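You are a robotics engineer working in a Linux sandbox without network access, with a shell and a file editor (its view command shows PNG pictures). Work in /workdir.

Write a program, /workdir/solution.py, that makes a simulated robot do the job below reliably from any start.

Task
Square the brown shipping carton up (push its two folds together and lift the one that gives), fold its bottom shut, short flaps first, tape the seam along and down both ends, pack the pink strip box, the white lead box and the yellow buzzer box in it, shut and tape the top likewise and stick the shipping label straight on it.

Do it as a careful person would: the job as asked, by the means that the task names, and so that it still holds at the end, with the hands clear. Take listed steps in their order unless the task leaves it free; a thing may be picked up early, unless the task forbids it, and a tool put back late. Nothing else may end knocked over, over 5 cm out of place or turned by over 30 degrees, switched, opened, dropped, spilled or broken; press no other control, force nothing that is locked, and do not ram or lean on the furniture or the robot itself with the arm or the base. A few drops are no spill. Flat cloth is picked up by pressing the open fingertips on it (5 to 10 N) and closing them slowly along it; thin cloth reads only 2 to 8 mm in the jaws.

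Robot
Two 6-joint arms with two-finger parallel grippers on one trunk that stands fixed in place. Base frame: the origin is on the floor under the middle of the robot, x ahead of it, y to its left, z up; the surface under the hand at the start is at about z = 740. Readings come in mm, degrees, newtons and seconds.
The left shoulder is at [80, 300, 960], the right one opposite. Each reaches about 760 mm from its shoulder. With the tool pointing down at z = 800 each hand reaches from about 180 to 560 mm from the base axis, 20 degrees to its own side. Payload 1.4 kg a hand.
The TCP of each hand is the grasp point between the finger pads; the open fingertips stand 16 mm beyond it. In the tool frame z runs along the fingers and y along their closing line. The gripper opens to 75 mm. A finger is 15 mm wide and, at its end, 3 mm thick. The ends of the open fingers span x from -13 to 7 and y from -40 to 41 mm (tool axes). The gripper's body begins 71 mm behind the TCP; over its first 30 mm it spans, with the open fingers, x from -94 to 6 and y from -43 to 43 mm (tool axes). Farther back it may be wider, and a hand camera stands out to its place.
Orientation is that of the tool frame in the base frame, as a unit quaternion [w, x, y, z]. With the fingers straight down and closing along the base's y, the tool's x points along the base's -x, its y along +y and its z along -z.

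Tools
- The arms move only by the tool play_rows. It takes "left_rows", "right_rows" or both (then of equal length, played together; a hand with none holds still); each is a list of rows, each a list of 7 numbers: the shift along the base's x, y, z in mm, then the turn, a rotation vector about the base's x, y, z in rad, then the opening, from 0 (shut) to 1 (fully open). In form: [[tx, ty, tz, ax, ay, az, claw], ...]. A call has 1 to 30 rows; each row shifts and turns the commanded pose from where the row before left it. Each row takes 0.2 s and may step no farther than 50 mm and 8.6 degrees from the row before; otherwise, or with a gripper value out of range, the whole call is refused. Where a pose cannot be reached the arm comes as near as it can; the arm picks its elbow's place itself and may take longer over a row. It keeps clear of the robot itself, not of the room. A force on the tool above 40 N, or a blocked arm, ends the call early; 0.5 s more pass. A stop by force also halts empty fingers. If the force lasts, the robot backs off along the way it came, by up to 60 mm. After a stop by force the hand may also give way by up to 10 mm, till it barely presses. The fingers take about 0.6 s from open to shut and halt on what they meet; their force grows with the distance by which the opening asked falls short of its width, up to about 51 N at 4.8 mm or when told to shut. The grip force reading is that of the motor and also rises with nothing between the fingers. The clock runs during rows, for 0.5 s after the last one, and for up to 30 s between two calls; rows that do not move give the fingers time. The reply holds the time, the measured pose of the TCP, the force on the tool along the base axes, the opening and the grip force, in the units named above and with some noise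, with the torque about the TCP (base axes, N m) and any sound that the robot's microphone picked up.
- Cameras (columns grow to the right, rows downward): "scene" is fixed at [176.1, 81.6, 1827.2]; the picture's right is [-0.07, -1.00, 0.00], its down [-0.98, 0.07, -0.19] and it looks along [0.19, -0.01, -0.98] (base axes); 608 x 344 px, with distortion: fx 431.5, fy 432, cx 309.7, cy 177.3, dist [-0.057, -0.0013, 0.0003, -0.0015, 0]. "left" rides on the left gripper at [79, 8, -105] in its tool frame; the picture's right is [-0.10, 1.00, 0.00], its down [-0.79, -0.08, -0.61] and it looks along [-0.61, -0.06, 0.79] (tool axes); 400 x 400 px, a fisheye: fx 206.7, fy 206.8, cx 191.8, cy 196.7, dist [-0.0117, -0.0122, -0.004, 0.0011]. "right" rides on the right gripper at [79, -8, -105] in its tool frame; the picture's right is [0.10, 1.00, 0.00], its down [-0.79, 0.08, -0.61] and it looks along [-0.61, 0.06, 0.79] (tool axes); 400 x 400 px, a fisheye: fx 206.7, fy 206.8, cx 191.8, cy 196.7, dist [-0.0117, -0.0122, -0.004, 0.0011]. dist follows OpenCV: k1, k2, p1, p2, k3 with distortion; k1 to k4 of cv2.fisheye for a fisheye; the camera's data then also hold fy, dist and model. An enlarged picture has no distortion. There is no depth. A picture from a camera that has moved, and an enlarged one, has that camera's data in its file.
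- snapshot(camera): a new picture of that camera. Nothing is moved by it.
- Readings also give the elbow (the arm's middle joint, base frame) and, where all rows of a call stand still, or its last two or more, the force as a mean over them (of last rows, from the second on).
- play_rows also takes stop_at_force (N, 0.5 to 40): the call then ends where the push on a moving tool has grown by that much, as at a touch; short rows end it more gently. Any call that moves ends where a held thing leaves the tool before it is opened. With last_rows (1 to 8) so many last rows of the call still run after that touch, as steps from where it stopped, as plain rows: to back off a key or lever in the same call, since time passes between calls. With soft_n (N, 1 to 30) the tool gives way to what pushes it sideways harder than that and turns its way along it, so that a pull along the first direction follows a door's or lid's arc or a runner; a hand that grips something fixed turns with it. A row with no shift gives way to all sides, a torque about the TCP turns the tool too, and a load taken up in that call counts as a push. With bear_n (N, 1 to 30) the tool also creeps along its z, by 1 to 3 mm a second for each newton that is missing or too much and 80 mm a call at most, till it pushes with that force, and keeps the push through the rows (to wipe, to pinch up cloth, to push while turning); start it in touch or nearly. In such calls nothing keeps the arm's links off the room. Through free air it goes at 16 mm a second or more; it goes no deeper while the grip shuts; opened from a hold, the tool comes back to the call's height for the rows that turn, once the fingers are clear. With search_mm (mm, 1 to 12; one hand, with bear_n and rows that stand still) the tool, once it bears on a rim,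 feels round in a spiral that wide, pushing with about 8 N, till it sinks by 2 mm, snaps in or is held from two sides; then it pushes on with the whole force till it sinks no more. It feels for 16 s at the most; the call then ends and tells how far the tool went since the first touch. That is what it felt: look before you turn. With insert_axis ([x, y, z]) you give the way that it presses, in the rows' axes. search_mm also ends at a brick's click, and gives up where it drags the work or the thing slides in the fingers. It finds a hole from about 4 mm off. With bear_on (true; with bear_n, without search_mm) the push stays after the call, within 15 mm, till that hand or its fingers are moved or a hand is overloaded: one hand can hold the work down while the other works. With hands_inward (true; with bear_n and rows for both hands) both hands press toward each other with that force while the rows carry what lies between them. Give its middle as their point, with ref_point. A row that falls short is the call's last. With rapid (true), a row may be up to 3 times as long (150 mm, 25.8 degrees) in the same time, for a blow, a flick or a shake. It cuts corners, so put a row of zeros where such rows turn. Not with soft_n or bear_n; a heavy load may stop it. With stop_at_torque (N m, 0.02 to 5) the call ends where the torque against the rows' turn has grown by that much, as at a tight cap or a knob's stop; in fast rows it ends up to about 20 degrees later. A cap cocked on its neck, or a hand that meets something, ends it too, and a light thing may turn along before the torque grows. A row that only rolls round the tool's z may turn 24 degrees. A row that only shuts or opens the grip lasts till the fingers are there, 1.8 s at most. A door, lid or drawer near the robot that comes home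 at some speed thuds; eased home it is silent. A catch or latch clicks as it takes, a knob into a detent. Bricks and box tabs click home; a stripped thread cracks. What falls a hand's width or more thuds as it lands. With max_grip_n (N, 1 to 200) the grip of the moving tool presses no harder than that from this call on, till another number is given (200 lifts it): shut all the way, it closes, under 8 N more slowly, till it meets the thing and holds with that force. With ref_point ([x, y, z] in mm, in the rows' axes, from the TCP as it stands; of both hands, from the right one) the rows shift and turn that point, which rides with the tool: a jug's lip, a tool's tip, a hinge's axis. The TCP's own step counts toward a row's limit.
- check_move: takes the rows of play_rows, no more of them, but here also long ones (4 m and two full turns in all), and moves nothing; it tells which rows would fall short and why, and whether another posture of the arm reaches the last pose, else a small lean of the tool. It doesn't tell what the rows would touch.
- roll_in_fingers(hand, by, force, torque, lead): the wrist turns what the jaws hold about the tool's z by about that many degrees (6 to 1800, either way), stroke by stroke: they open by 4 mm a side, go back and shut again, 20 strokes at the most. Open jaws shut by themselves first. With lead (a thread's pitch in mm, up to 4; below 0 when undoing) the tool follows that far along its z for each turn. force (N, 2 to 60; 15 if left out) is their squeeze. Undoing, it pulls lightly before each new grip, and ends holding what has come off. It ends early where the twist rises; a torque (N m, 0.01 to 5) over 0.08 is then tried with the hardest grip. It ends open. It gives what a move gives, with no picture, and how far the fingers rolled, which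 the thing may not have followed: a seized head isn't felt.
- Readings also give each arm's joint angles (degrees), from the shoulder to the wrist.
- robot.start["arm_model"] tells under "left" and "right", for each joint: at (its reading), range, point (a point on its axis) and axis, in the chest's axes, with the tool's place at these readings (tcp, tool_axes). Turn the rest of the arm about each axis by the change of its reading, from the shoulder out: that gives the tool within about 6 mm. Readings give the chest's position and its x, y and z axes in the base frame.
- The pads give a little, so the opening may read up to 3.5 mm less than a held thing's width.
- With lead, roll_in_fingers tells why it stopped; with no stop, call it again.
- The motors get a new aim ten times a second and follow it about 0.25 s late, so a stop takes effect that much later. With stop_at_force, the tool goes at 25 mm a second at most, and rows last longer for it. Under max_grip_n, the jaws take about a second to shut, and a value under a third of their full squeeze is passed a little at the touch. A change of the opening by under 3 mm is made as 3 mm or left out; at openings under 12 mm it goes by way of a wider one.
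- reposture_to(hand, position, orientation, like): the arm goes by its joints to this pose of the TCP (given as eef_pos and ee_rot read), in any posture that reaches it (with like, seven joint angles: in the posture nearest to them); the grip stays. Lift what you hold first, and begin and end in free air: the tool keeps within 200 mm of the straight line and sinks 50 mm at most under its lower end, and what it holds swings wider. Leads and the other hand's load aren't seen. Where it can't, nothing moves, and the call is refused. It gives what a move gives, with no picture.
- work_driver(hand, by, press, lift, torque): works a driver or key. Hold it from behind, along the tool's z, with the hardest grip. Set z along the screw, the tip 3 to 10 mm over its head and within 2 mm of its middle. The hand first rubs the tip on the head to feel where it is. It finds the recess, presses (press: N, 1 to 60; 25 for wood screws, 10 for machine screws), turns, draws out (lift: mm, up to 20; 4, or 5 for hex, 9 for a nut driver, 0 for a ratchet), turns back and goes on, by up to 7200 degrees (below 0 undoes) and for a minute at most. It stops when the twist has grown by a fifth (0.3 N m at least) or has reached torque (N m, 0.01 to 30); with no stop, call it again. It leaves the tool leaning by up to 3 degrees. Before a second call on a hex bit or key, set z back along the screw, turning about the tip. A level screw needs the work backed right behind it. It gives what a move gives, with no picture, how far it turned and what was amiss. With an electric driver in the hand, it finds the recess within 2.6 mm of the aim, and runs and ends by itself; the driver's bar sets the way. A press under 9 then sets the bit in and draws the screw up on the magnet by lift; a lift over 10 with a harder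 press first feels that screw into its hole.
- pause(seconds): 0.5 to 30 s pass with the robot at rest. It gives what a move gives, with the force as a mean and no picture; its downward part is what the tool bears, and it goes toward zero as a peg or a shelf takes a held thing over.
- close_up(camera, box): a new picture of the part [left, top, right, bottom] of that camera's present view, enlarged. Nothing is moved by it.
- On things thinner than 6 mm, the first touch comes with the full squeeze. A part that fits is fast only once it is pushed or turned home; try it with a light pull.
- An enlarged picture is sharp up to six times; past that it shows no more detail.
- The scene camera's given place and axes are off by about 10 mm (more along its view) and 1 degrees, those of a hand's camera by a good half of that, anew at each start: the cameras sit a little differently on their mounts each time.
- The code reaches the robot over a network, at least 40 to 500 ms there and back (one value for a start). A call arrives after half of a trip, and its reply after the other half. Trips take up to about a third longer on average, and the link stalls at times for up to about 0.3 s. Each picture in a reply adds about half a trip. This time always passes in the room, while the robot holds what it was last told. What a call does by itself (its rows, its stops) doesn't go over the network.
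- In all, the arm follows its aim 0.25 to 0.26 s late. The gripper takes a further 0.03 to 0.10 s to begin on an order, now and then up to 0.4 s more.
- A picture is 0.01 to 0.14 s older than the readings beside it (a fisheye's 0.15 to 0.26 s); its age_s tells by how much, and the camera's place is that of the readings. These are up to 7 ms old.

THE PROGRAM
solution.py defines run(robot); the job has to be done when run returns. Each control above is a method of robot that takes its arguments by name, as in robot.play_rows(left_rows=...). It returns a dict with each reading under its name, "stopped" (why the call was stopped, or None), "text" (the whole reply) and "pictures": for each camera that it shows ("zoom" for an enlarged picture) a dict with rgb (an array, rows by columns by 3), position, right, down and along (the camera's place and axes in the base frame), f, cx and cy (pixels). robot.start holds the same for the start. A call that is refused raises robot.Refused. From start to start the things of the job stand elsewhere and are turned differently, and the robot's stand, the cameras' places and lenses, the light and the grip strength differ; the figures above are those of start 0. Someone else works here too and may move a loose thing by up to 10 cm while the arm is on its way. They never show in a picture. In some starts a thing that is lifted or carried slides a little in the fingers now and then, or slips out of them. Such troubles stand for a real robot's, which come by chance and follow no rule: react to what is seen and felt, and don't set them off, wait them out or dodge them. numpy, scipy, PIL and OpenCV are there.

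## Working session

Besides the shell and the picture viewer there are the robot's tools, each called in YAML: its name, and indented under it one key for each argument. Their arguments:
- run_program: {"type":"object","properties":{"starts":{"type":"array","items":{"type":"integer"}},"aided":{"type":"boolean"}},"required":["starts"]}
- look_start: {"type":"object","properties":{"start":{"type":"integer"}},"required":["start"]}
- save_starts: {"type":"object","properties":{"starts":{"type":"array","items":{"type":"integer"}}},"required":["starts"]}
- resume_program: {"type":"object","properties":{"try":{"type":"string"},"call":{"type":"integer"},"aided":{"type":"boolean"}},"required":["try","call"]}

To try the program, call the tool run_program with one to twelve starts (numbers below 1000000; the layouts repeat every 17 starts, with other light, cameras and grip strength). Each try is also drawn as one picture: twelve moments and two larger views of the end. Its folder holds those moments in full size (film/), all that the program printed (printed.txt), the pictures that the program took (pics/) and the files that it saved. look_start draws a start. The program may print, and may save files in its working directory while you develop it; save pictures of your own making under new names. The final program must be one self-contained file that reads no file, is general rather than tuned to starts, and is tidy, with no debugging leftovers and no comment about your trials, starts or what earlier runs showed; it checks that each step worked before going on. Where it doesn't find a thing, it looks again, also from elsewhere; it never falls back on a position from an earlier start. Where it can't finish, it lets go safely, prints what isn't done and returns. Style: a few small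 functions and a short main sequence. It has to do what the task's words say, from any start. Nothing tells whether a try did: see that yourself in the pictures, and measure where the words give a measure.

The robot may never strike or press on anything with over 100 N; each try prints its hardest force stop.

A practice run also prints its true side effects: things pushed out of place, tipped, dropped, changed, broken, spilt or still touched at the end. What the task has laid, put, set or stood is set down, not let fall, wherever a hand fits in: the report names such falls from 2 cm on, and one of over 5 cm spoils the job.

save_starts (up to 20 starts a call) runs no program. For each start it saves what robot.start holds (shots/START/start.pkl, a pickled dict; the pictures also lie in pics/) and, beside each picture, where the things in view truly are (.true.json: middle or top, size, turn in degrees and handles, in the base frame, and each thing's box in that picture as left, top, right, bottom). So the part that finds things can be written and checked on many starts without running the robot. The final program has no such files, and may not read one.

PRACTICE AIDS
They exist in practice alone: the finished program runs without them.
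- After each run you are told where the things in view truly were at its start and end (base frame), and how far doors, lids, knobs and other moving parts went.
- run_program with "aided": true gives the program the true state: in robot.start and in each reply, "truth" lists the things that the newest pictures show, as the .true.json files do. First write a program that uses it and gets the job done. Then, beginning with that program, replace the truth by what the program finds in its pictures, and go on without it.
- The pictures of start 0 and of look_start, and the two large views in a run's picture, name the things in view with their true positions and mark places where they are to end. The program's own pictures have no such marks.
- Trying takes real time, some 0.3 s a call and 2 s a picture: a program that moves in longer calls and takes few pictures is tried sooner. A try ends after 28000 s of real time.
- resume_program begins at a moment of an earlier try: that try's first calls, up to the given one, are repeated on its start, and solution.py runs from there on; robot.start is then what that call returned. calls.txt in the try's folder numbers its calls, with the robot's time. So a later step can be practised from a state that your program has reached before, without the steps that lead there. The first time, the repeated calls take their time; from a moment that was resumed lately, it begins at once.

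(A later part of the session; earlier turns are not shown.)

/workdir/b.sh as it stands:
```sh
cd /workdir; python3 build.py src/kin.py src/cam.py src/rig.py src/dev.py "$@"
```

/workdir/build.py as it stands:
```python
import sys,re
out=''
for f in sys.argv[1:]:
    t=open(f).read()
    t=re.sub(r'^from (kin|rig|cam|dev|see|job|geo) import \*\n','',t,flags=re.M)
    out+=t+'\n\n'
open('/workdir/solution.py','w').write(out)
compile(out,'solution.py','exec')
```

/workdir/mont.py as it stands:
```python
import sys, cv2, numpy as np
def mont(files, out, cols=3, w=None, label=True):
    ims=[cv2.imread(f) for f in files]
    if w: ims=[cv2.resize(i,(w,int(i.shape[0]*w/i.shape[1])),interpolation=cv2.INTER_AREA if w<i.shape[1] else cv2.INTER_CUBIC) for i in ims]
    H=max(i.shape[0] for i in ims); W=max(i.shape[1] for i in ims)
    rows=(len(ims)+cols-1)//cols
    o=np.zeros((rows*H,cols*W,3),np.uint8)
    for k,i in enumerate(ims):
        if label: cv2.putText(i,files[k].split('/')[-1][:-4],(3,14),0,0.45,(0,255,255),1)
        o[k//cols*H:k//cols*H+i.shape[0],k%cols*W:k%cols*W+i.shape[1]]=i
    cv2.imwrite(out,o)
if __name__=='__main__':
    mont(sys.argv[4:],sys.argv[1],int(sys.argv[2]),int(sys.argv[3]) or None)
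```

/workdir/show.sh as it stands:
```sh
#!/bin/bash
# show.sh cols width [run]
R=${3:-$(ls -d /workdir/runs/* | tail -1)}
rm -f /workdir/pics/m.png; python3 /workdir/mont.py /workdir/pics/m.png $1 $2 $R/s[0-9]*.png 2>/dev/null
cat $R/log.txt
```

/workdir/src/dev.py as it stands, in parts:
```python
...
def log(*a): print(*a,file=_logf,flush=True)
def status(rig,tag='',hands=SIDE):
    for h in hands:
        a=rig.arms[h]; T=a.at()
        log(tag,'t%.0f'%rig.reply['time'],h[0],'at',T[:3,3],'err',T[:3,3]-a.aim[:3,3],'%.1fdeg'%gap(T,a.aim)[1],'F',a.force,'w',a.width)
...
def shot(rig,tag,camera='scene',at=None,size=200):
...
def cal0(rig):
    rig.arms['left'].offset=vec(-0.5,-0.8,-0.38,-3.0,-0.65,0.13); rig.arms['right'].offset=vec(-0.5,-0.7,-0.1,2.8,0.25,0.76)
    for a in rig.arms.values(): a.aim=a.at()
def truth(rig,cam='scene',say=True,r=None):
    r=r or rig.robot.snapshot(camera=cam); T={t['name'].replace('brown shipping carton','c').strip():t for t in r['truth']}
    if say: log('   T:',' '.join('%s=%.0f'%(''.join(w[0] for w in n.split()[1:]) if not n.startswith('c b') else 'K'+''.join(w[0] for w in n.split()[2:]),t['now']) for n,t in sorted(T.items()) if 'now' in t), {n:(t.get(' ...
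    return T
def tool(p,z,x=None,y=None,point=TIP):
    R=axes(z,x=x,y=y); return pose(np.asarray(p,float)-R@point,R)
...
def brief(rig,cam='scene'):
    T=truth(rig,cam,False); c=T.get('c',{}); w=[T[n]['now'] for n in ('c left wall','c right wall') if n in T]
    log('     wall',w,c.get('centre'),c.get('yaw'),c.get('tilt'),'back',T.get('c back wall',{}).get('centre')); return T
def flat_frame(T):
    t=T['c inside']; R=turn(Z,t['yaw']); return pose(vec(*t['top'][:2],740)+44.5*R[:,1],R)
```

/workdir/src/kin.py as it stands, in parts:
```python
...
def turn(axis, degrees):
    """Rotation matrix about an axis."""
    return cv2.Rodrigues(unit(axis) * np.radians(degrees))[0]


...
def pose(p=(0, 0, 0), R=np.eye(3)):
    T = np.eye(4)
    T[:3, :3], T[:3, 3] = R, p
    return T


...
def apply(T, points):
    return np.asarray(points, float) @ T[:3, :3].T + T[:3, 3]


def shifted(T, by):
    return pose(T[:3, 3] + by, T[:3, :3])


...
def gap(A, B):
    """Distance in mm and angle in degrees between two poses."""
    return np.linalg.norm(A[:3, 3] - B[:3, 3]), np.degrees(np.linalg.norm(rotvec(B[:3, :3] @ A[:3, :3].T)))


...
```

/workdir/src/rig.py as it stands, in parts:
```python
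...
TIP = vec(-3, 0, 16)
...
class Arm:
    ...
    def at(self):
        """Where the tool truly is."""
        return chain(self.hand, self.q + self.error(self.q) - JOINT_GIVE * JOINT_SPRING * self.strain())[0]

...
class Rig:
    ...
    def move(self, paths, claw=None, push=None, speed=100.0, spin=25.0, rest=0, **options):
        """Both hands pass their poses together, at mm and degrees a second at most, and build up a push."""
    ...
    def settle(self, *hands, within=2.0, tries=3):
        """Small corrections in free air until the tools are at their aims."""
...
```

run_program:
  starts: [0]
  aided: true

```text
start 0: the program ran to its end; ended at 57 s after 69 calls; force stops 0; side effects: ship carton right is still touched; ship carton left is still touched; sample strips is still touched; picture: runs/015_start0/film.png
truly, at the start (base frame, mm): pink strip box middle [420.0, 270.0, 758.0], turned 171.0 degrees; brown shipping carton inside top [348.0, 84.0, 818.0], turned -87.0 degrees; white lead box middle [317.0, 406.0, 759.0], turned -175.0 degrees; yellow buzzer box middle [477.0, 471.0, 757.0], turned 65.0 degrees; shipping label middle [613.0, -229.0, 815.0], turned -101.0 degrees; brown shipping carton back bottom flap middle [311.0, -68.0, 751.0], turned to 0.0 degrees (shut 90.0, open 0.0); brown shipping carton front bottom flap middle [303.0, 81.0, 742.0], turned to 0.0 degrees (shut 90.0, open 0.0); brown shipping carton left bottom flap middle [306.0, 117.0, 748.0], turned to 0.0 degrees (shut 90.0, open 0.0); brown shipping carton back wall middle [400.0, -64.0, 751.0], turned to 178.0 degrees (shut 90.0, open 0.0); brown shipping carton left wall middle [390.0, 121.0, 748.0], turned to 2.0 degrees (shut 90.0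, open 0.0); brown shipping carton back top flap middle [489.0, -59.0, 751.0], turned to 0.0 degrees (shut 90.0, open 0.0); brown shipping carton front top flap middle [481.0, 91.0, 742.0], turned to 0.0 degrees (shut 90.0, open 0.0); brown shipping carton left top flap middle [475.0, 126.0, 748.0], turned to 0.0 degrees (shut 90.0, open 0.0)
truly, at the end (base frame, mm): brown shipping carton middle [389.0, 127.0, 783.0], turned -86.0 degrees; pink strip box middle [420.0, 291.0, 758.0], turned 168.0 degrees; brown shipping carton inside top [342.0, 152.0, 855.0], turned -86.0 degrees; white lead box middle [317.0, 406.0, 759.0], turned -175.0 degrees; yellow buzzer box middle [477.0, 471.0, 757.0], turned 65.0 degrees; shipping label middle [613.0, -229.0, 815.0], turned -101.0 degrees; brown shipping carton left wall middle [386.0, 162.0, 777.0], turned to 2.0 degrees (shut 90.0, open 0.0); brown shipping carton right wall middle [401.0, -44.0, 853.0], turned to 2.0 degrees (shut 90.0, open 0.0); brown shipping carton left bottom flap middle [301.0, 156.0, 776.0], turned to 0.0 degrees (shut 90.0, open 0.0); brown shipping carton back wall middle [399.0, -9.0, 846.0], turned to 178.0 degrees (shut 90.0, open 0.0); brown shipping carton left top flap middle [471.0, 169.0, 777.0], turned to 0.3 degrees (shut 90.0, open 0.0); brown shipping carton right bottom flap middle [317.0, -50.0, 852.0], turned to -0.0 degrees (shut 90.0, open 0.0); brown shipping carton front bottom flap middle [300.0, 121.0, 783.0], turned to 0.1 degrees (shut 90.0, open 0.0); brown shipping carton back top flap middle [487.0, -2.0, 847.0], turned to 0.0 degrees (shut 90.0, open 0.0); brown shipping carton front top flap middle [477.0, 134.0, 784.0], turned to 0.0 degrees (shut 90.0, open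 0.0); brown shipping carton back bottom flap middle [310.0, -15.0, 846.0], turned to 0.0 degrees (shut 90.0, open 0.0)
truly, parts that move: brown shipping carton back bottom flap turns from 90 (shut) to 0 (open) degrees: 0 at the start, 0 to 0 on the way, 0 at the end; brown shipping carton front bottom flap turns from 90 (shut) to 0 (open) degrees: 0 at the start, 0 to 0.1 on the way, 0.1 at the end; brown shipping carton left bottom flap turns from 90 (shut) to 0 (open) degrees: 0 at the start, 0 to 0 on the way, 0 at the end; brown shipping carton back wall turns from 90 (shut) to 0 (open) degrees: 178 at the start, 178 to 178 on the way, 178 at the end; brown shipping carton left wall turns from 90 (shut) to 0 (open) degrees: 2 at the start, 2 to 2 on the way, 2 at the end; brown shipping carton back top flap turns from 90 (shut) to 0 (open) degrees: 0 at the start, 0 to 0 on the way, 0 at the end; brown shipping carton front top flap turns from 90 (shut) to 0 (open) degrees: 0 at the start, 0 to 0 on the way, 0 at the end; brown shipping carton left top flap turns from 90 (shut) to 0 (open) degrees: 0 at the start, 0 to 0.3 on the way, 0.3 at the end
```

```bash
cd /workdir; ./show.sh 4 400
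```

```text
touch t7 l at [386.5 197.  755.3] err [ 3.4 -1.3  0.6] 0.7deg F [-4.   3.7  1.9] w 0.0
touch t7 r at [ 404.8 -182.5  756. ] err [ 1.8 -1.1  1.7] 0.2deg F [-4.5 -1.6  1.3] w 0.0
     wall [2.0] None None None back [400.0, -64.0, 751.0]
10 -2 [ 2.7 -3.4  0.7] [-5.6 13.1  5.8] [3.4 5.7 3.5] [ -1.5 -10.2   1.9] 0.9 0.8 2.0 [400.0, -61.0, 751.0]
10 4 [ 3.1 -3.5  1.1] [-4.7 12.8  5.1] [ 4.3  5.9 -1.6] [ 0.6 -9.9 -1.5] 0.9 1.0 2.0 [400.0, -61.0, 751.0]
10 10 [ 2.7 -3.4  0.4] [-5.6 13.7  6.5] [ 4.5  5.9 -1.9] [  3.1 -10.2  -3.2] 0.9 1.1 2.0 [401.0, -61.0, 756.0]
10 -2 [ 2.7 -3.4  0.4] [-4.3 12.7  5.3] [4.7 6.  3.3] [ 1.6 -9.7  2.7] 0.9 1.1 2.0 [401.0, -61.0, 751.0]
15 -2 [ 2.3 -2.9  0.6] [-5.5 17.2  4.8] [5.3 5.3 3. ] [ -1.4 -14.8   4.1] 0.7 1.2 2.0 [401.0, -61.0, 751.0]
15 4 [ 1.9 -2.7  0.7] [-5.2 18.1  5.3] [ 5.6  5.4 -2.4] [  1.9 -11.9   0.2] 0.6 1.2 2.0 [401.0, -61.0, 751.0]
15 10 [ 1.9 -2.7  0.7] [-5.2 17.7  5.4] [ 6.1  5.5 -5.5] [  1.6 -14.3  -2.5] 0.6 1.3 2.0 [402.0, -61.0, 753.0]
15 -2 [ 1.9 -2.7  0.7] [-4.5 16.8  5.4] [7.6 5.8 2.8] [ -0.5 -14.6   5.3] 0.6 1.6 2.0 [403.0, -61.0, 751.0]
20 -2 [ 0.7 -1.9  0.7] [-2.8 20.9  5.5] [7.9 6.1 2.6] [  0.4 -18.3   3.6] 0.5 1.7 2.0 [403.0, -61.0, 751.0]
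20 4 [ 0.7 -1.9  0.7] [-3.  22.2  7. ] [ 8.8  5.5 -3. ] [  1.4 -18.9   1.2] 0.5 1.8 2.0 [403.0, -61.0, 751.0]
20 10 [ 0.7 -1.9  0.7] [-2.5 21.2  5.8] [ 8.8  5.6 -5.3] [  2.1 -18.6  -2.4] 0.5 1.8 2.0 [403.0, -61.0, 754.0]
20 -2 [ 0.7 -1.9  0.7] [-2.1 21.1  5.7] [9.9 5.8 3.4] [  2.4 -17.    1.5] 0.5 2.2 2.0 [405.0, -60.0, 751.0]
24 -2 [-0.5 -1.1  0.8] [ 1.3 23.5  5.4] [10.9  6.4  2.7] [  0.9 -21.7   2.8] 0.6 2.6 2.0 [405.0, -60.0, 751.0]
24 4 [-0.2 -1.5  0.6] [ 1.1 24.1  6.7] [12.4  6.7 -2.2] [  1.  -23.5  -0.4] 0.6 2.8 2.0 [406.0, -60.0, 751.0]
24 10 [-0.2 -1.5  0.6] [ 0.8 23.8  5.9] [12.7  6.  -3.8] [  3.2 -21.3  -2.9] 0.6 2.7 2.0 [406.0, -60.0, 755.0]
24 -2 [ 0.1 -1.6  1.2] [ 0.1 24.5  6.1] [14.9  6.4  4.2] [  3.2 -23.5   2.2] 0.5 3.2 2.0 [408.0, -60.0, 752.0]
28 -2 [-1.2 -0.1  0.7] [-4.5 29.7  5.6] [15.8  6.2  2.9] [ -0.5 -25.7   1.9] 0.7 3.5 2.0 [408.0, -60.0, 751.0]
28 4 [-1.1 -0.9  1.1] [-2.8 28.9  6. ] [17.2  7.2 -2.5] [  2.4 -25.9  -1.6] 0.8 3.8 2.0 [409.0, -60.0, 751.0]
28 10 [-1.1 -0.9  1.1] [-3.1 29.3  5.8] [17.5  6.5 -2.2] [  3.9 -25.4  -2.2] 0.8 3.8 2.0 [409.0, -60.0, 756.0]
28 -2 [-1.1 -0.9  1.1] [-3.9 27.3  4.6] [19.7  7.   5.9] [  4.5 -26.2   1.6] 0.8 4.5 2.0 [411.0, -60.0, 753.0]
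7 [382.  197.5 755.5] [-3.  29.6  6.8] [20.1  6.  -1.5] [  4.5 -22.8  -1.9]
     wall [2.0, 2.0] [396.0, 89.0, 745.0] -84.0 2 back [411.0, -60.0, 758.0]
12 [382.3 196.1 755.3] [-3.3 23.   5.2] [19.9  4.9  1.3] [  3.  -18.   -1.7]
     wall [2.0, 2.0] [396.0, 89.0, 749.0] -84.0 4 back [411.0, -59.0, 769.0]
18 [384.8 195.7 755.5] [ 2.9 14.3  2.7] [17.9  2.4  1.8] [  2.6 -14.2  -0.9]
     wall [2.0, 2.0] [395.0, 89.0, 754.0] -85.0 6 back [410.0, -58.0, 780.0]
25 [385.  195.7 754.8] [3.3 7.2 3. ] [12.9 -1.5 -0. ] [ 3.5 -9.4 -1. ]
     wall [2.0, 2.0] [394.0, 90.0, 758.0] -85.0 9 back [406.0, -56.0, 790.0]
45 [385.6 198.4 754.7] [3.5 5.7 3.6] [ 12.3 -21.1  -4.7] [  2.2 -12.7   0.1]
     wall [2.0, 2.0] [393.0, 93.0, 770.0] -86.0 14 back [404.0, -50.0, 815.0]
70 [385.1 213.2 754.9] [0.5 6.7 8.4] [ 33.6 -47.3  -4. ] [  3.6 -17.8   4.4]
     wall [2.0, 2.0] [398.0, 110.0, 780.0] -82.0 20 back [418.0, -27.0, 840.0]
90 [383.3 229.6 754.8] [-4.   8.7 15.8] [ 76.9 -64.4   4.6] [  5.3 -23.4   7.8]
     wall [2.0, 2.0] [409.0, 129.0, 786.0] -74.0 23 back [446.0, 0.0, 852.0]
     wall [2.0, 2.0] [408.0, 131.0, 786.0] -75.0 23 back [444.0, 2.0, 853.0]
   T: Kbf=0 Ktf=0 Kw=178 fbf=0 ftf=0 lbf=0 ltf=0 lw=2 rbf=-0 rw=2 {'c': ([389.0, 127.0, 783.0], -86.0, 21), 'c inside': ([342.0, 151.0, 855.0], -86.0, None)}
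   T: Kbf=0 Ktf=0 Kw=178 fbf=0 ftf=0 lbf=0 ltf=0 lw=2 rbf=-0 rw=2 {'c': ([389.0, 127.0, 783.0], -86.0, 21), 'c inside': ([342.0, 152.0, 855.0], -86.0, None)}
```

View /workdir/pics/m.png

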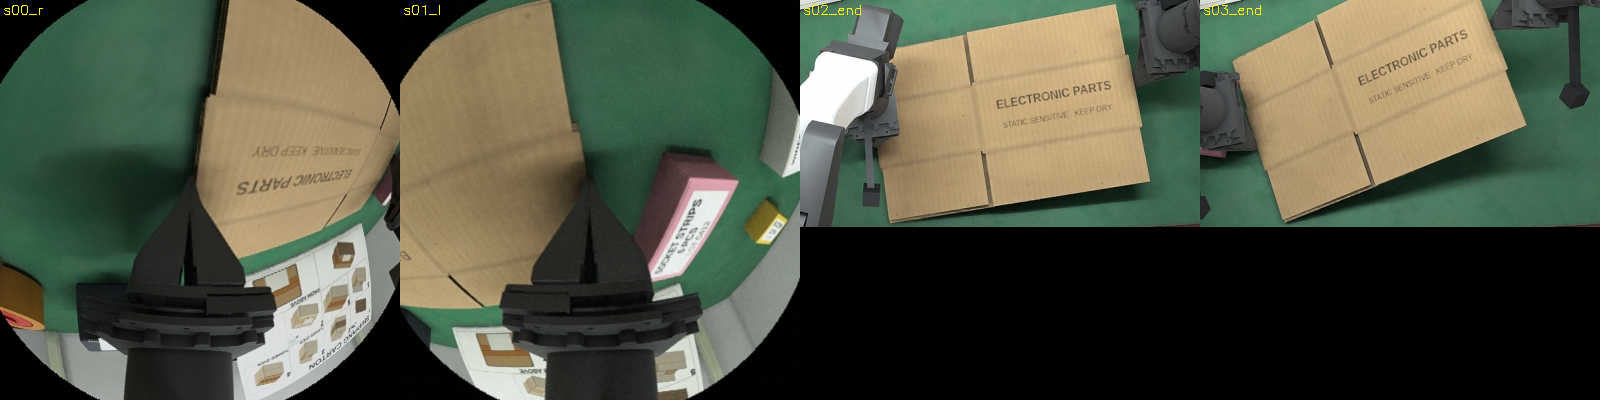

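```bash
cd /workdir; cat > src/exp4.py <<'E'
def run(robot):
    rig=Rig(robot); cal0(rig); L,R=rig.arms['left'],rig.arms['right']
    C=pose((392,86,740),turn(Z,-87)); u,v=C[:3,0],C[:3,1]
    P=lambda a,z:apply(C,(a,0,z))
    G=12
    l=lambda a,z,k=0.7:tool(P(a,z),-Z+k*u,x=-v); r=lambda a,z,k=0.58:tool(P(a,z),-Z-k*u,x=-v,point=TIP+(0,G/2+3,0))
    log('y of right tool',r(0,0)[:3,1])
    rig.move({'left':l(-122,60,0),'right':r(320,60)},claw={'left':0,'right':G/75})
    rig.move({'left':l(-122,3,0),'right':r(320,15)},speed=60); rig.settle('left','right')
    rig.move({'left':l(-75,0,0)},speed=30); rig.move({'left':l(-85,3,0)},speed=30)
    C=flat_frame(truth(rig)); u,v=C[:3,0],C[:3,1]
    rig.move({'left':l(-120,4),'right':r(272,12)},speed=60); rig.settle('left','right')
    rig.move({'left':l(-118,0),'right':r(268,5)},speed=30)
    rig.move({'left':l(-113,0),'right':r(258,5)},speed=30); status(rig,'touch'); brief(rig); shot(rig,'r','right',at=P(260,9),size=40); shot(rig,'l','left',at=P(-110,4),size=40)
    ok=False
    for F in (6,10,14,18,22,26):
        for z in (7,13,19,7):
            rig.move({'left':l(-113,0),'right':r(258,z)},push={'left':F*u-3*Z,'right':-F*u},speed=30); T=truth(rig,say=False)
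            w=T['c left wall']['now']; log(F,z,L.at()[:3,3]-L.aim[:3,3],L.force,R.at()[:3,3]-R.aim[:3,3],R.force,'%.1f %.1f'%(gap(L.at(),L.aim)[1],gap(R.at(),R.aim)[1]),w,T['c back wall']['centre'],R.width)
            if w>3: ok=True;break
        if ok: break
    shot(rig,'r','right'); shot(rig,'l','left')
    for th,F in ((7,F),(12,F*.8),(18,F*.6),(25,7),(45,6),(70,5),(90,4)):
        a=np.radians(th); k=0.58+th/90*0.3
        ok=rig.move({'left':l(-114,0),'right':r(110+150*np.cos(a),4+150*np.sin(a),k)},push={'left':F*u-3*Z,'right':-F*u},speed=30); log(th,L.at()[:3,3],L.force,R.at()[:3,3]-R.aim[:3,3],R.force); brief(rig)
        if th in(25,90): shot(rig,'end',at=P(75,30),size=160)
    rig.move({'left':L.aim,'right':R.aim},push={'left':0*u,'right':0*u}); brief(rig)
    rig.move({'right':r(190,140,.85)},speed=30); truth(rig); robot.pause(seconds=10); truth(rig)
E
./b.sh src/exp4.py
```

```text
(no output)
```

run_program:
  starts: [0]
  aided: true

```text
start 0: the program ran to its end; ended at 58 s after 63 calls; force stops 0; side effects: none; picture: runs/016_start0/film.png
truly, at the start (base frame, mm): pink strip box middle [420.0, 270.0, 758.0], turned 171.0 degrees; brown shipping carton inside top [348.0, 84.0, 818.0], turned -87.0 degrees; white lead box middle [317.0, 406.0, 759.0], turned -175.0 degrees; yellow buzzer box middle [477.0, 471.0, 757.0], turned 65.0 degrees; shipping label middle [613.0, -229.0, 815.0], turned -101.0 degrees; brown shipping carton back bottom flap middle [311.0, -68.0, 751.0], turned to 0.0 degrees (shut 90.0, open 0.0); brown shipping carton front bottom flap middle [303.0, 81.0, 742.0], turned to 0.0 degrees (shut 90.0, open 0.0); brown shipping carton left bottom flap middle [306.0, 117.0, 748.0], turned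 to 0.0 degrees (shut 90.0, open 0.0); brown shipping carton back wall middle [400.0, -64.0, 751.0], turned to 178.0 degrees (shut 90.0, open 0.0); brown shipping carton left wall middle [390.0, 121.0, 748.0], turned to 2.0 degrees (shut 90.0, open 0.0); brown shipping carton back top flap middle [489.0, -59.0, 751.0], turned to 0.0 degrees (shut 90.0, open 0.0); brown shipping carton front top flap middle [481.0, 91.0, 742.0], turned to 0.0 degrees (shut 90.0, open 0.0); brown shipping carton left top flap middle [475.0, 126.0, 748.0], turned to 0.0 degrees (shut 90.0, open 0.0)
truly, at the end (base frame, mm): brown shipping carton middle [386.0, 64.0, 742.0], turned -83.0 degrees; pink strip box middle [420.0, 270.0, 758.0], turned 171.0 degrees; brown shipping carton inside top [342.0, 58.0, 818.0], turned -83.0 degrees; white lead box middle [317.0, 406.0, 759.0], turned -175.0 degrees; yellow buzzer box middle [477.0, 471.0, 757.0], turned 65.0 degrees; shipping label middle [613.0, -229.0, 815.0], turned -101.0 degrees; brown shipping carton left wall middle [380.0, 113.0, 788.0], turned to 35.0 degrees (shut 90.0, open 0.0); brown shipping carton back wall middle [400.0, -58.0, 832.0], turned to 145.0 degrees (shut 90.0, open 0.0); brown shipping carton right wall middle [406.0, -108.0, 785.0], turned to 35.0 degrees (shut 90.0, open 0.0); brown shipping carton left top flap middle [465.0, 123.0, 788.0], turned to 0.0 degrees (shut 90.0, open 0.0); brown shipping carton left bottom flap middle [296.0, 103.0, 788.0], turned to 0.0 degrees (shut 90.0, open 0.0); brown shipping carton back top flap middle [489.0, -48.0, 832.0], turned to 0.0 degrees (shut 90.0, open 0.0); brown shipping carton right top flap middle [491.0, -98.0, 785.0], turned to -0.0 degrees (shut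 90.0, open 0.0); brown shipping carton back bottom flap middle [312.0, -69.0, 832.0], turned to 0.0 degrees (shut 90.0, open 0.0); brown shipping carton right bottom flap middle [322.0, -118.0, 785.0], turned to -0.0 degrees (shut 90.0, open 0.0); brown shipping carton front top flap middle [474.0, 74.0, 742.0], turned to 0.0 degrees (shut 90.0, open 0.0)
truly, parts that move: brown shipping carton back bottom flap turns from 90 (shut) to 0 (open) degrees: 0 at the start, 0 to 0 on the way, 0 at the end; brown shipping carton front bottom flap turns from 90 (shut) to 0 (open) degrees: 0 at the start, 0 to 0.1 on the way, 0.1 at the end; brown shipping carton left bottom flap turns from 90 (shut) to 0 (open) degrees: 0 at the start, 0 to 0 on the way, 0 at the end; brown shipping carton back wall turns from 90 (shut) to 0 (open) degrees: 178 at the start, 89.9 to 178 on the way, 145 at the end; brown shipping carton left wall turns from 90 (shut) to 0 (open) degrees: 2 at the start, 2 to 90.1 on the way, 35 at the end; brown shipping carton back top flap turns from 90 (shut) to 0 (open) degrees: 0 at the start, 0 to 0 on the way, 0 at the end; brown shipping carton front top flap turns from 90 (shut) to 0 (open) degrees: 0 at the start, 0 to 0 on the way, 0 at the end; brown shipping carton left top flap turns from 90 (shut) to 0 (open) degrees: 0 at the start, 0 to 0 on the way, 0 at the end
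```

```bash
cd /workdir; ./show.sh 4 400
```

```text
y of right tool [-0.   0.9  0.5]
   T: Kbf=0 Ktf=0 Kw=178 fbf=0 ftf=0 lbf=0 ltf=0 lw=2 {'c inside': ([350.0, 54.0, 818.0], -85.0, None)}
touch t16 l at [381.1 180.3 753. ] err [ 0.4  1.  -0.1] 0.4deg F [-2.9  1.1  1.9] w 0.0
touch t16 r at [ 416.4 -226.7  759.4] err [  1.2 -11.5   5.1] 1.4deg F [ 3.3 -5.3  4.6] w 12.4
     wall [2.0] None None None back [408.0, -92.0, 751.0]
6 7 [ 2.4 -4.3 -0.2] [-2.   6.7  6.1] [-2.7  3.4  3.7] [ 2.  -4.8 -1.1] 0.7 0.8 2.0 [406.0, -87.0, 751.0] 12.0
6 13 [ 2.4 -4.3 -0.2] [-1.6  5.9  5.2] [-3.3  4.1 -1.2] [ 0.5 -5.5 -1.7] 0.7 0.9 2.0 [405.0, -87.0, 751.0] 11.8
6 19 [ 2.4 -4.3 -0.2] [-3.   5.4  6. ] [-3.6  3.4 -6.5] [ 2.  -5.4 -1.7] 0.7 1.2 2.0 [405.0, -87.0, 752.0] 11.8
6 7 [ 2.4 -4.3 -0.2] [-3.7  4.   5.6] [-0.6  4.2  2.6] [-1.4 -5.2  3.2] 0.7 0.6 2.0 [407.0, -87.0, 751.0] 12.0
10 7 [ 3.  -3.6 -0.2] [-5.   7.6  4.6] [0.2 4.3 2.6] [ 1.6 -9.1  4.1] 0.8 0.5 2.0 [407.0, -87.0, 751.0] 11.6
10 13 [ 2.6 -3.5 -0.8] [-4.6  7.4  5.5] [-0.5  4.3 -2.3] [ 2.7 -9.3  0. ] 0.7 0.6 2.0 [407.0, -87.0, 751.0] 11.6
10 19 [ 2.2 -3.5 -0.7] [-2.8  7.3  4.9] [-0.8  4.3 -4.6] [ 4.  -8.9 -1.5] 0.6 0.6 2.0 [407.0, -87.0, 754.0] 11.6
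10 7 [ 2.2 -3.5 -0.7] [-4.4  6.4  5.1] [0.8 5.  3. ] [ 1.8 -9.4  3.5] 0.6 0.6 2.0 [408.0, -87.0, 751.0] 11.6
14 7 [ 1.9 -3.4 -1. ] [-3.5 12.1  5.5] [0.9 4.9 2.9] [  0.6 -12.5   3.5] 0.7 0.5 2.0 [408.0, -87.0, 751.0] 11.2
14 13 [ 1.9 -3.4 -1. ] [-4.  13.7  5.9] [ 0.5  5.1 -2.7] [  0.2 -13.1  -0.8] 0.7 0.5 2.0 [408.0, -87.0, 751.0] 11.0
14 19 [ 1.9 -3.4 -1. ] [-3.  12.3  4.5] [ 0.3  4.9 -2.8] [  3.1 -12.1  -2.3] 0.7 0.4 3.3 [407.0, -87.0, 756.0] 11.2
7 [382.8 176.1 752.1] [-3.7 10.9  4.4] [1.7 6.1 0.1] [  0.9 -10.5  -1.4]
     wall [6.8, 6.8] [394.0, 62.0, 742.0] -84.0 0 back [409.0, -86.0, 763.0]
12 [383.1 175.9 752.6] [-3.3  7.1  3.4] [ 2.2  5.1 -2.6] [ 2.7 -9.3 -2.4]
     wall [7.6, 7.6] [394.0, 62.0, 744.0] -84.0 1 back [409.0, -85.0, 771.0]
18 [383.1 175.  753. ] [-1.2  5.5  4.3] [ 1.4  2.7 -1.3] [ 1.6 -7.1 -2.1]
     wall [7.6, 7.6] [394.0, 63.0, 749.0] -84.0 4 back [408.0, -84.0, 782.0]
25 [382.7 174.9 752.4] [-2.8  3.1  4. ] [ 2.4 -1.9 -1.9] [ 0.5 -8.3 -0.9]
     wall [7.6, 7.6] [394.0, 63.0, 754.0] -84.0 6 back [408.0, -82.0, 793.0]
45 [382.5 178.  752.4] [-1.9  2.5  3.4] [ 7.6 -4.6  0.6] [ 0.7 -6.1 -0.1]
     wall [38.2, 38.2] [394.0, 65.0, 746.0] -83.0 2 back [407.0, -48.0, 847.0]
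70 [383.  177.8 752.6] [0.  2.7 4.7] [-1.4 11.4  3.4] [ 1.2 -1.7 -1.8]
     wall [71.9, 71.9] [387.0, 63.0, 743.0] -83.0 0 back [393.0, 17.0, 889.0]
90 [383.  177.6 752.7] [-3.4  0.8  4. ] [0.5 9.6 8.1] [ 0.8 -2.3 -0.5]
     wall [90.0, 90.0] [388.0, 63.0, 746.0] -82.0 1 back [389.0, 66.0, 899.0]
     wall [89.1, 89.1] [389.0, 63.0, 745.0] -82.0 1 back [391.0, 63.0, 899.0]
   T: Kbf=0 Ktf=0 Kw=145 ftf=0 lbf=0 ltf=0 lw=35 rbf=-0 rtf=-0 rw=35 {'c': ([386.0, 64.0, 742.0], -83.0, 0), 'c inside': ([342.0, 58.0, 818.0], -83.0, None)}
   T: Kbf=0 Ktf=0 Kw=145 ftf=0 lbf=0 ltf=0 lw=35 rbf=-0 rtf=-0 rw=35 {'c': ([386.0, 64.0, 742.0], -83.0, 0), 'c inside': ([342.0, 58.0, 818.0], -83.0, None)}
```

View /workdir/pics/m.png

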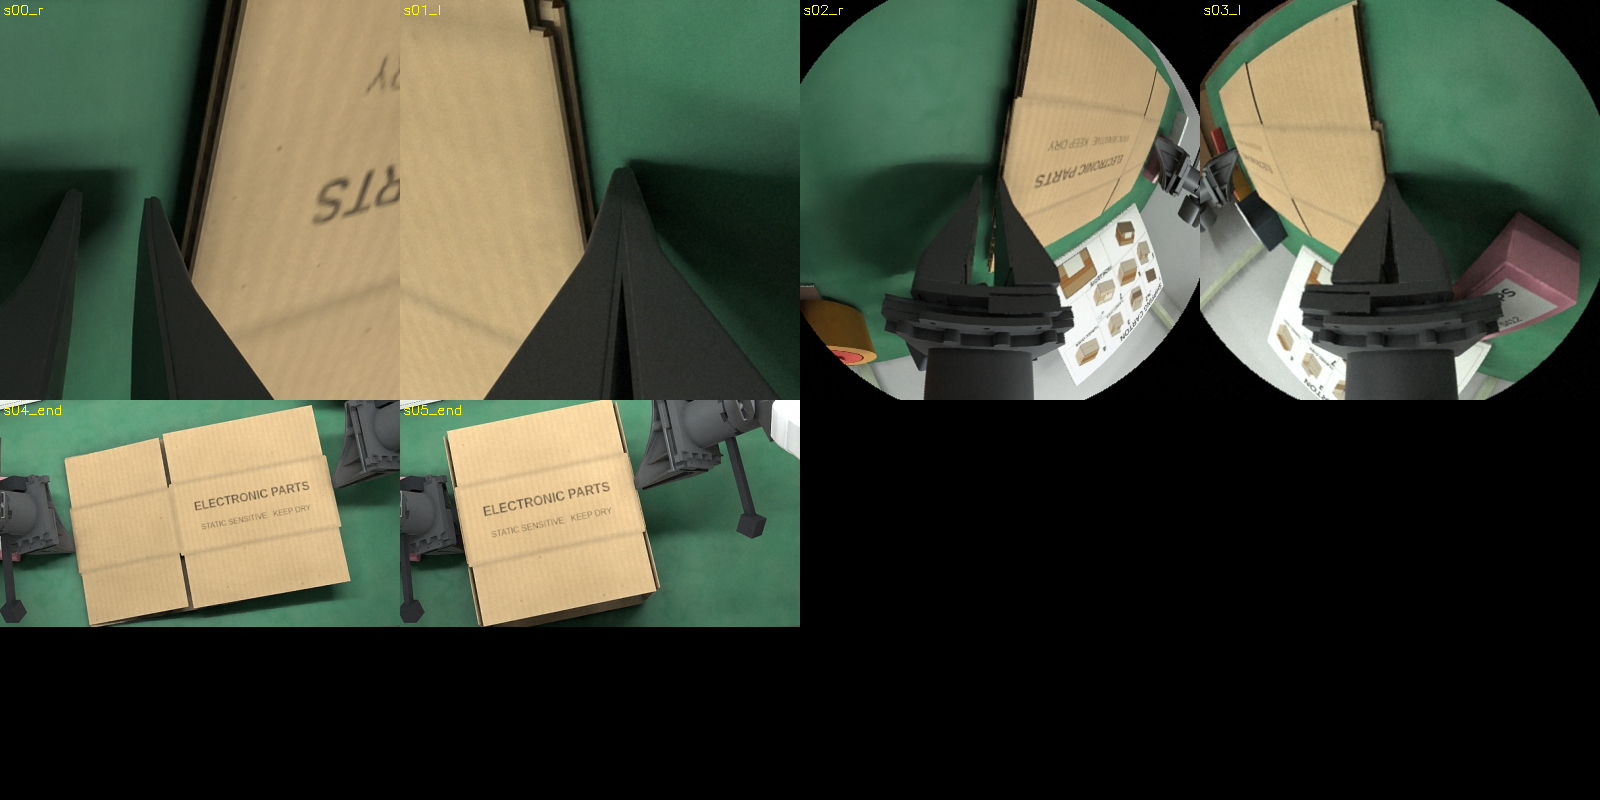

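```bash
cd /workdir; head -12 runs/016_start0/calls.txt | cut -c1-200; ls runs/016_start0; cat > src/exp4.py <<'E'
def run(robot):
    rig=Rig(robot); cal0(rig); L,R=rig.arms['left'],rig.arms['right']
    C=pose((392,86,740),turn(Z,-87)); u,v=C[:3,0],C[:3,1]
    P=lambda a,z:apply(C,(a,0,z))
    G=12
    l=lambda a,z,k=0.7:tool(P(a,z),-Z+k*u,x=-v); r=lambda a,z,k=0.58:tool(P(a,z),-Z-k*u,x=-v,point=TIP+(0,G/2+3,0))
    rig.move({'left':l(-122,60,0),'right':r(360,60)},claw={'left':0,'right':G/75})
    rig.move({'left':l(-122,3,0),'right':r(360,15)},speed=60); rig.settle('left','right')
    rig.move({'left':l(-45,0,0)},speed=30); rig.move({'left':l(-55,3,0)},speed=30)
    C=flat_frame(truth(rig)); u,v=C[:3,0],C[:3,1]
    rig.move({'left':l(-120,4),'right':r(272,12)},speed=60); rig.settle('left','right')
    rig.move({'left':l(-118,0),'right':r(268,5)},speed=30)
    rig.move({'left':l(-113,0),'right':r(258,5)},speed=30); status(rig,'touch')
    rig.move({'left':l(-113,0),'right':r(258,7)},push={'left':18*u-3*Z,'right':-18*u},speed=30)
    def arc(th,F):
        a=np.radians(th); k=0.58+th/90*0.3
        rig.move({'left':l(-114,0,np.interp(th,[45,100],[.7,1.5])),'right':r(110+150*np.cos(a),4+150*np.sin(a),k)},push={'left':F*u-3*Z,'right':-F*(u*np.cos(a*.4)+Z*np.sin(a*.3))},speed=40); log(th,L.at()[:3,3],L.force,R.at()[:3,3]-R.aim[:3,3],R.force); brief(rig)
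    for th,F in ((7,18),(12,16),(18,13),(25,10),(45,7),(70,5),(90,4),(100,4),(110,4)): arc(th,F)
    shot(rig,'end',at=P(75,30),size=160)
    for th,F in ((90,2),(75,2),(60,2),(45,2),(30,1),(20,0),(30,4),(45,5),(70,5),(90,4)): arc(th,F)
    robot.pause(seconds=30);robot.pause(seconds=30)
    for th,F in ((75,2),(60,2),(45,2),(30,1),(20,0)): arc(th,F)
E
./b.sh src/exp4.py
```

```text
1 3.9 s play_rows
2 5.5 s play_rows
3 6.3 s play_rows
4 7.1 s play_rows
5 9.3 s play_rows
6 10.4 s play_rows
7 10.5 s snapshot
8 12.7 s play_rows
9 13.5 s play_rows
10 14.3 s play_rows
11 15.3 s play_rows
12 16.4 s play_rows
calls.txt
film
film.png
log.txt
pics
printed.txt
s00_r.png
s01_l.png
s02_r.png
s03_l.png
s04_end.png
s05_end.png
shots.pkl
solution.py
```

run_program:
  starts: [0]
  aided: true

```text
start 0: the program ran to its end; ended at 126 s after 65 calls; force stops 0; side effects: none; picture: runs/017_start0/film.png
truly, at the start (base frame, mm): pink strip box middle [420.0, 270.0, 758.0], turned 171.0 degrees; brown shipping carton inside top [348.0, 84.0, 818.0], turned -87.0 degrees; white lead box middle [317.0, 406.0, 759.0], turned -175.0 degrees; yellow buzzer box middle [477.0, 471.0, 757.0], turned 65.0 degrees; shipping label middle [613.0, -229.0, 815.0], turned -101.0 degrees; brown shipping carton back bottom flap middle [311.0, -68.0, 751.0], turned to 0.0 degrees (shut 90.0, open 0.0); brown shipping carton front bottom flap middle [303.0, 81.0, 742.0], turned to 0.0 degrees (shut 90.0, open 0.0); brown shipping carton left bottom flap middle [306.0, 117.0, 748.0], turned to 0.0 degrees (shut 90.0, open 0.0); brown shipping carton back wall middle [400.0, -64.0, 751.0], turned to 178.0 degrees (shut 90.0, open 0.0); brown shipping carton left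 wall middle [390.0, 121.0, 748.0], turned to 2.0 degrees (shut 90.0, open 0.0); brown shipping carton back top flap middle [489.0, -59.0, 751.0], turned to 0.0 degrees (shut 90.0, open 0.0); brown shipping carton front top flap middle [481.0, 91.0, 742.0], turned to 0.0 degrees (shut 90.0, open 0.0); brown shipping carton left top flap middle [475.0, 126.0, 748.0], turned to 0.0 degrees (shut 90.0, open 0.0)
truly, at the end (base frame, mm): brown shipping carton middle [388.0, 32.0, 742.0], turned -83.0 degrees; pink strip box middle [421.0, 279.0, 758.0], turned 173.0 degrees; brown shipping carton inside top [344.0, 26.0, 818.0], turned -83.0 degrees; white lead box middle [317.0, 406.0, 759.0], turned -175.0 degrees; yellow buzzer box middle [477.0, 471.0, 757.0], turned 65.0 degrees; shipping label middle [613.0, -229.0, 815.0], turned -101.0 degrees; brown shipping carton left wall middle [382.0, 83.0, 792.0], turned to 38.2 degrees (shut 90.0, open 0.0); brown shipping carton right wall middle [407.0, -138.0, 789.0], turned to 38.2 degrees (shut 90.0, open 0.0); brown shipping carton left bottom flap middle [298.0, 74.0, 792.0], turned to 0.0 degrees (shut 90.0, open 0.0); brown shipping carton left top flap middle [467.0, 93.0, 792.0], turned to 0.0 degrees (shut 90.0, open 0.0); brown shipping carton right top flap middle [492.0, -128.0, 789.0], turned to -0.0 degrees (shut 90.0, open 0.0); brown shipping carton right bottom flap middle [323.0, -147.0, 789.0], turned to -0.0 degrees (shut 90.0, open 0.0); brown shipping carton front bottom flap middle [300.0, 21.0, 742.0], turned to 0.0 degrees (shut 90.0, open 0.0); brown shipping carton front top flap middle [476.0, 42.0, 742.0], turned to 0.0 degrees (shut 90.0, open 0.0); brown shipping carton back wall middle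 [401.0, -85.0, 838.0], turned to 141.8 degrees (shut 90.0, open 0.0); brown shipping carton back top flap middle [490.0, -75.0, 838.0], turned to 0.0 degrees (shut 90.0, open 0.0)
truly, parts that move: brown shipping carton back bottom flap turns from 90 (shut) to 0 (open) degrees: 0 at the start, 0 to 0 on the way, 0 at the end; brown shipping carton front bottom flap turns from 90 (shut) to 0 (open) degrees: 0 at the start, 0 to 0 on the way, 0 at the end; brown shipping carton left bottom flap turns from 90 (shut) to 0 (open) degrees: 0 at the start, 0 to 0 on the way, 0 at the end; brown shipping carton back wall turns from 90 (shut) to 0 (open) degrees: 178 at the start, 63.4 to 178 on the way, 141.8 at the end; brown shipping carton left wall turns from 90 (shut) to 0 (open) degrees: 2 at the start, 2 to 116.6 on the way, 38.2 at the end; brown shipping carton back top flap turns from 90 (shut) to 0 (open) degrees: 0 at the start, 0 to 0 on the way, 0 at the end; brown shipping carton front top flap turns from 90 (shut) to 0 (open) degrees: 0 at the start, 0 to 0 on the way, 0 at the end; brown shipping carton left top flap turns from 90 (shut) to 0 (open) degrees: 0 at the start, 0 to 0 on the way, 0 at the end
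```

```bash
cd /workdir; ./show.sh 4 400
```

```text
   T: Kbf=0 Ktf=0 Kw=178 fbf=0 ftf=0 lbf=0 ltf=0 lw=2 {'c inside': ([351.0, 24.0, 818.0], -85.0, None)}
touch t19 l at [378.9 153.9 752.3] err [-2.8  4.5 -0.8] 1.1deg F [-2.2  3.7  4.9] w 0.0
touch t19 r at [ 419.  -255.5  759.3] err [  2.8 -10.4   4.9] 1.0deg F [ 4.3 -1.6  0.7] w 12.4
7 [380.  148.5 751.9] [-2.7 16.   4.3] [ 1.   8.3 -4.4] [  2.8 -15.1  -2.8]
     wall [5.2] None None None back [407.0, -114.0, 759.0]
12 [380.2 147.8 752.3] [-5.3 12.1  4.9] [ 0.3  8.7 -1.8] [  2.8 -13.3  -1.4]
     wall [11.1] None None None back [406.0, -112.0, 774.0]
18 [380.2 147.8 751.9] [-4.9 10.6  6.6] [ 0.2  8.4 -2.1] [  2.9 -10.3  -1.2]
     wall [16.7] None None None back [406.0, -108.0, 789.0]
25 [380.7 147.1 752.9] [-0.8  7.9  4.7] [ 0.2  8.1 -0.1] [ 2.8 -8.7  0.2]
     wall [24.4] None None None back [405.0, -101.0, 808.0]
45 [380.3 147.2 752.5] [-4.7  5.   4.7] [-0.3  7.5  0.6] [ 1.8 -4.5 -1.2]
     wall [44.8] None None None back [401.0, -72.0, 851.0]
70 [380.9 149.7 751.5] [-1.2  2.8  4.8] [1.1 7.4 0.8] [ 2.6 -2.5 -0.1]
     wall [69.9] None None None back [394.0, -18.0, 887.0]
90 [382.4 147.9 756.1] [-4.   0.3  9.9] [-4.5  7.9  2. ] [ 5.6 -1.3  2. ]
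     wall [94.1, 94.1] None None None back [388.0, 34.0, 899.0]
100 [384.8 145.2 759.8] [-6.2 -2.3 11.1] [-6.   5.6  1.8] [-0.2 -1.8  2. ]
     wall [105.8, 105.8] None None None back [385.0, 58.0, 899.0]
110 [385.4 145.  760.3] [-5.8 -2.3 10.6] [-5.8  6.  -0.3] [-0.3 -1.6  2.8]
     wall [116.6, 116.6] None None None back [384.0, 84.0, 891.0]
90 [387.6 149.2 753.3] [ 2.1 -0.1  1.3] [-1.2  6.2  2. ] [ 0.  -0.2 -1.2]
     wall [93.4, 93.4] [391.0, 26.0, 742.0] -84.0 0 back [390.0, 35.0, 895.0]
75 [384.7 151.3 750.4] [ 3.4  0.6 -1.2] [-1.8  5.6  3.1] [-4.6 -0.9 -0.1]
     wall [77.7, 77.7] [391.0, 26.0, 742.0] -84.0 0 back [394.0, -6.0, 892.0]
60 [385.7 149.5 751.9] [ 0.8  0.8 -0.5] [-1.5  4.3  4.1] [-3.9 -0.2  0.8]
     wall [63.0, 63.0] [391.0, 26.0, 742.0] -84.0 0 back [398.0, -41.0, 879.0]
45 [385.3 148.1 752.3] [-0.3  1.6 -0.1] [-3.1  5.5  2.9] [0.3 0.1 1.8]
     wall [46.8, 46.8] [390.0, 31.0, 742.0] -85.0 0 back [400.0, -72.0, 855.0]
30 [385.1 147.8 752.6] [2.3 0.7 0.2] [-2.3  3.2  1.6] [-0.4  0.1  1.7]
     wall [35.4, 35.4] [390.0, 32.0, 742.0] -85.0 0 back [402.0, -89.0, 832.0]
20 [385.9 149.1 752.5] [ 0.4 -1.2 -0.1] [-2.7  0.1 -0.5] [-0.5  0.4  1.4]
     wall [35.4, 35.4] [390.0, 32.0, 742.0] -85.0 0 back [402.0, -89.0, 832.0]
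30 [383.4 144.5 752.6] [-1.3  0.2 -1. ] [-4.4 14.5  2.8] [ 0.2 -0.5 -3. ]
     wall [36.2, 36.2] [390.0, 31.0, 742.0] -85.0 0 back [402.0, -89.0, 834.0]
45 [384.7 144.2 753. ] [ 1.   1.  -1.5] [-5.8 15.6 -0.8] [ 0.3  0.  -3.8]
     wall [50.9, 50.9] [391.0, 30.0, 742.0] -85.0 0 back [399.0, -64.0, 862.0]
70 [382.2 144.7 750.9] [ 0.8 -0.5  1.8] [-1.5 10.7 -3.6] [ 2.7 -0.9 -1.5]
     wall [73.6, 73.6] [391.0, 27.0, 744.0] -83.0 1 back [394.0, -13.0, 893.0]
90 [381.2 147.2 749.8] [ 0.8 -0.7  3.1] [ -5.2   3.3 -10.2] [ 3.6 -0.3 -1.6]
     wall [92.4, 92.4] [388.0, 28.0, 743.0] -84.0 0 back [387.0, 34.0, 897.0]
75 [378.9 148.2 750.5] [ 3.4 -1.1 -0.3] [-2.5  3.6 -0.5] [-5.2  0.  -0.9]
     wall [76.5, 76.5] [388.0, 31.0, 742.0] -83.0 0 back [392.0, -4.0, 891.0]
60 [379.7 146.9 751.4] [-0.5 -0.6 -0.4] [-2.   5.3  1.4] [-5.9  0.1  0.5]
     wall [61.6, 61.6] [388.0, 31.0, 742.0] -83.0 0 back [396.0, -39.0, 878.0]
45 [379.6 145.1 752.4] [-0.1 -0.1 -1.1] [-2.   6.8  2.4] [-0.3 -0.3  2.1]
     wall [47.7, 47.7] [388.0, 31.0, 742.0] -83.0 0 back [400.0, -69.0, 856.0]
30 [379.9 146.  752.2] [ 1.8  0.2 -1.3] [-2.5  4.3  1.7] [0.9 0.5 1.3]
     wall [38.2, 38.2] [388.0, 32.0, 742.0] -83.0 0 back [401.0, -85.0, 838.0]
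20 [380.3 147.3 752.2] [-0.5 -2.   0.1] [-3.1  1.1 -1.3] [-0.5  0.6  2.1]
     wall [38.2, 38.2] [388.0, 32.0, 742.0] -83.0 0 back [401.0, -85.0, 838.0]
```

```bash
cd /workdir; cat >> src/dev.py <<'E'
class Counted:
    """Counts calls, so that a stage can be resumed."""
    def __init__(s,robot,n=0): s.__dict__.update(_r=robot,n=n,start=robot.start,Refused=robot.Refused)
    def __getattr__(s,k):
        f=getattr(s._r,k)
        def g(**a):
            s.n+=1; return f(**a)
        return g
def save(rig,name,**extra):
    arms={h:a.__dict__ for h,a in rig.arms.items()}
    pickle.dump((rig.robot.n,arms,extra),open('ck_%s.pkl'%name,'wb')); log('CHECKPOINT',name,'call',rig.robot.n)
def begin(robot,ck=None):
    rig=Rig(Counted(robot))
    if ck is None: return rig,{}
    n,arms,extra=pickle.load(open('/workdir/runs/%s.pkl'%ck,'rb')); rig.robot.n=n
    for h in arms: rig.arms[h].__dict__.update(arms[h])
    return rig,extra
def ang(rig,tag='',cam='scene'):
    T=truth(rig,cam,False); k={'left':'l','right':'r','front':'f','back':'b'}
    s=' '.join('%s%s=%.0f'%(k[n.split()[1]],n.split()[2][0].upper(),t['now']) for n,t in sorted(T.items()) if 'now' in t and (abs(t['now'])>1) and n!='c back wall')
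    c=T.get('c',{}); log('  ',tag,s,c.get('centre',''),c.get('yaw',''),c.get('tilt','')); return T
E
cat > src/sq.py <<'E'
def square0(rig):
    cal0(rig); L,R=rig.arms['left'],rig.arms['right']
    C=pose((392,86,740),turn(Z,-87)); u,v=C[:3,0],C[:3,1]
    P=lambda a,z:apply(C,(a,0,z))
    G=12
    l=lambda a,z,k=0.7:tool(P(a,z),-Z+k*u,x=-v); r=lambda a,z,k=0.58:tool(P(a,z),-Z-k*u,x=-v,point=TIP+(0,G/2+3,0))
    rig.move({'left':l(-122,60,0),'right':r(380,60)},claw={'left':0,'right':G/75})
    rig.move({'left':l(-122,3,0),'right':r(380,15)},speed=60); rig.settle('left','right')
    rig.move({'left':l(-25,0,0)},speed=30); rig.move({'left':l(-35,3,0)},speed=30)
    C=flat_frame(truth(rig)); u,v=C[:3,0],C[:3,1]
    rig.move({'left':l(-120,4),'right':r(272,12)},speed=60); rig.settle('left','right')
    rig.move({'left':l(-118,0),'right':r(268,5)},speed=30)
    rig.move({'left':l(-113,0),'right':r(258,5)},speed=30); status(rig,'touch')
    rig.move({'left':l(-113,0),'right':r(258,7)},push={'left':18*u-3*Z,'right':-18*u},speed=30)
    for th,F in ((7,18),(12,16),(18,13),(25,10),(45,7),(70,5),(86,4)):
        a=np.radians(th); k=0.58+th/90*0.3
        rig.move({'left':l(-114,0),'right':r(110+150*np.cos(a),4+150*np.sin(a),k)},push={'left':F*u-3*Z,'right':-F*(u*np.cos(a*.4)+Z*np.sin(a*.3))},speed=40)
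    ang(rig,'squared'); return C
E
cat > src/exp5.py <<'E'
def run(robot):
    rig,_=begin(robot); C=square0(rig); L,R=rig.arms['left'],rig.arms['right']; u,v=C[:3,0],C[:3,1]
    save(rig,'sq',C=C)
    P=lambda *a:apply(C,a)
    rig.move({'right':R.aim,'left':L.aim},push={'right':-1*u-6*Z,'left':0*u})
    l=lambda p,k=0.3:tool(P(*p),-Z+k*v+0.3*u,x=-v)
    rig.move({'left':[shifted(L.aim,-25*u+20*Z),shifted(L.aim,-30*u+200*Z),l((-20,-95,185))]}); ang(rig,'free')
    def fl(a,r=45):
        a=np.radians(a); return l((-20,-50.5-r*np.cos(a)-8*np.sin(a),154-r*np.sin(a)+6*np.cos(a)),0.3+0.5*a/1.57)
    for top in (45,90,115):
        rig.move({'left':[fl(a) for a in np.arange(0,top+1,5)]},speed=50); ang(rig,'at %d'%top); status(rig,'',['left'])
        rig.move({'left':[fl(a) for a in np.arange(top,-11,-5)]},speed=50); ang(rig,'released'); robot.pause(seconds=10); ang(rig,'10s')
    shot(rig,'end',at=P(0,0,80),size=200)
E
./b.sh src/sq.py src/exp5.py
```

```text
(no output)
```

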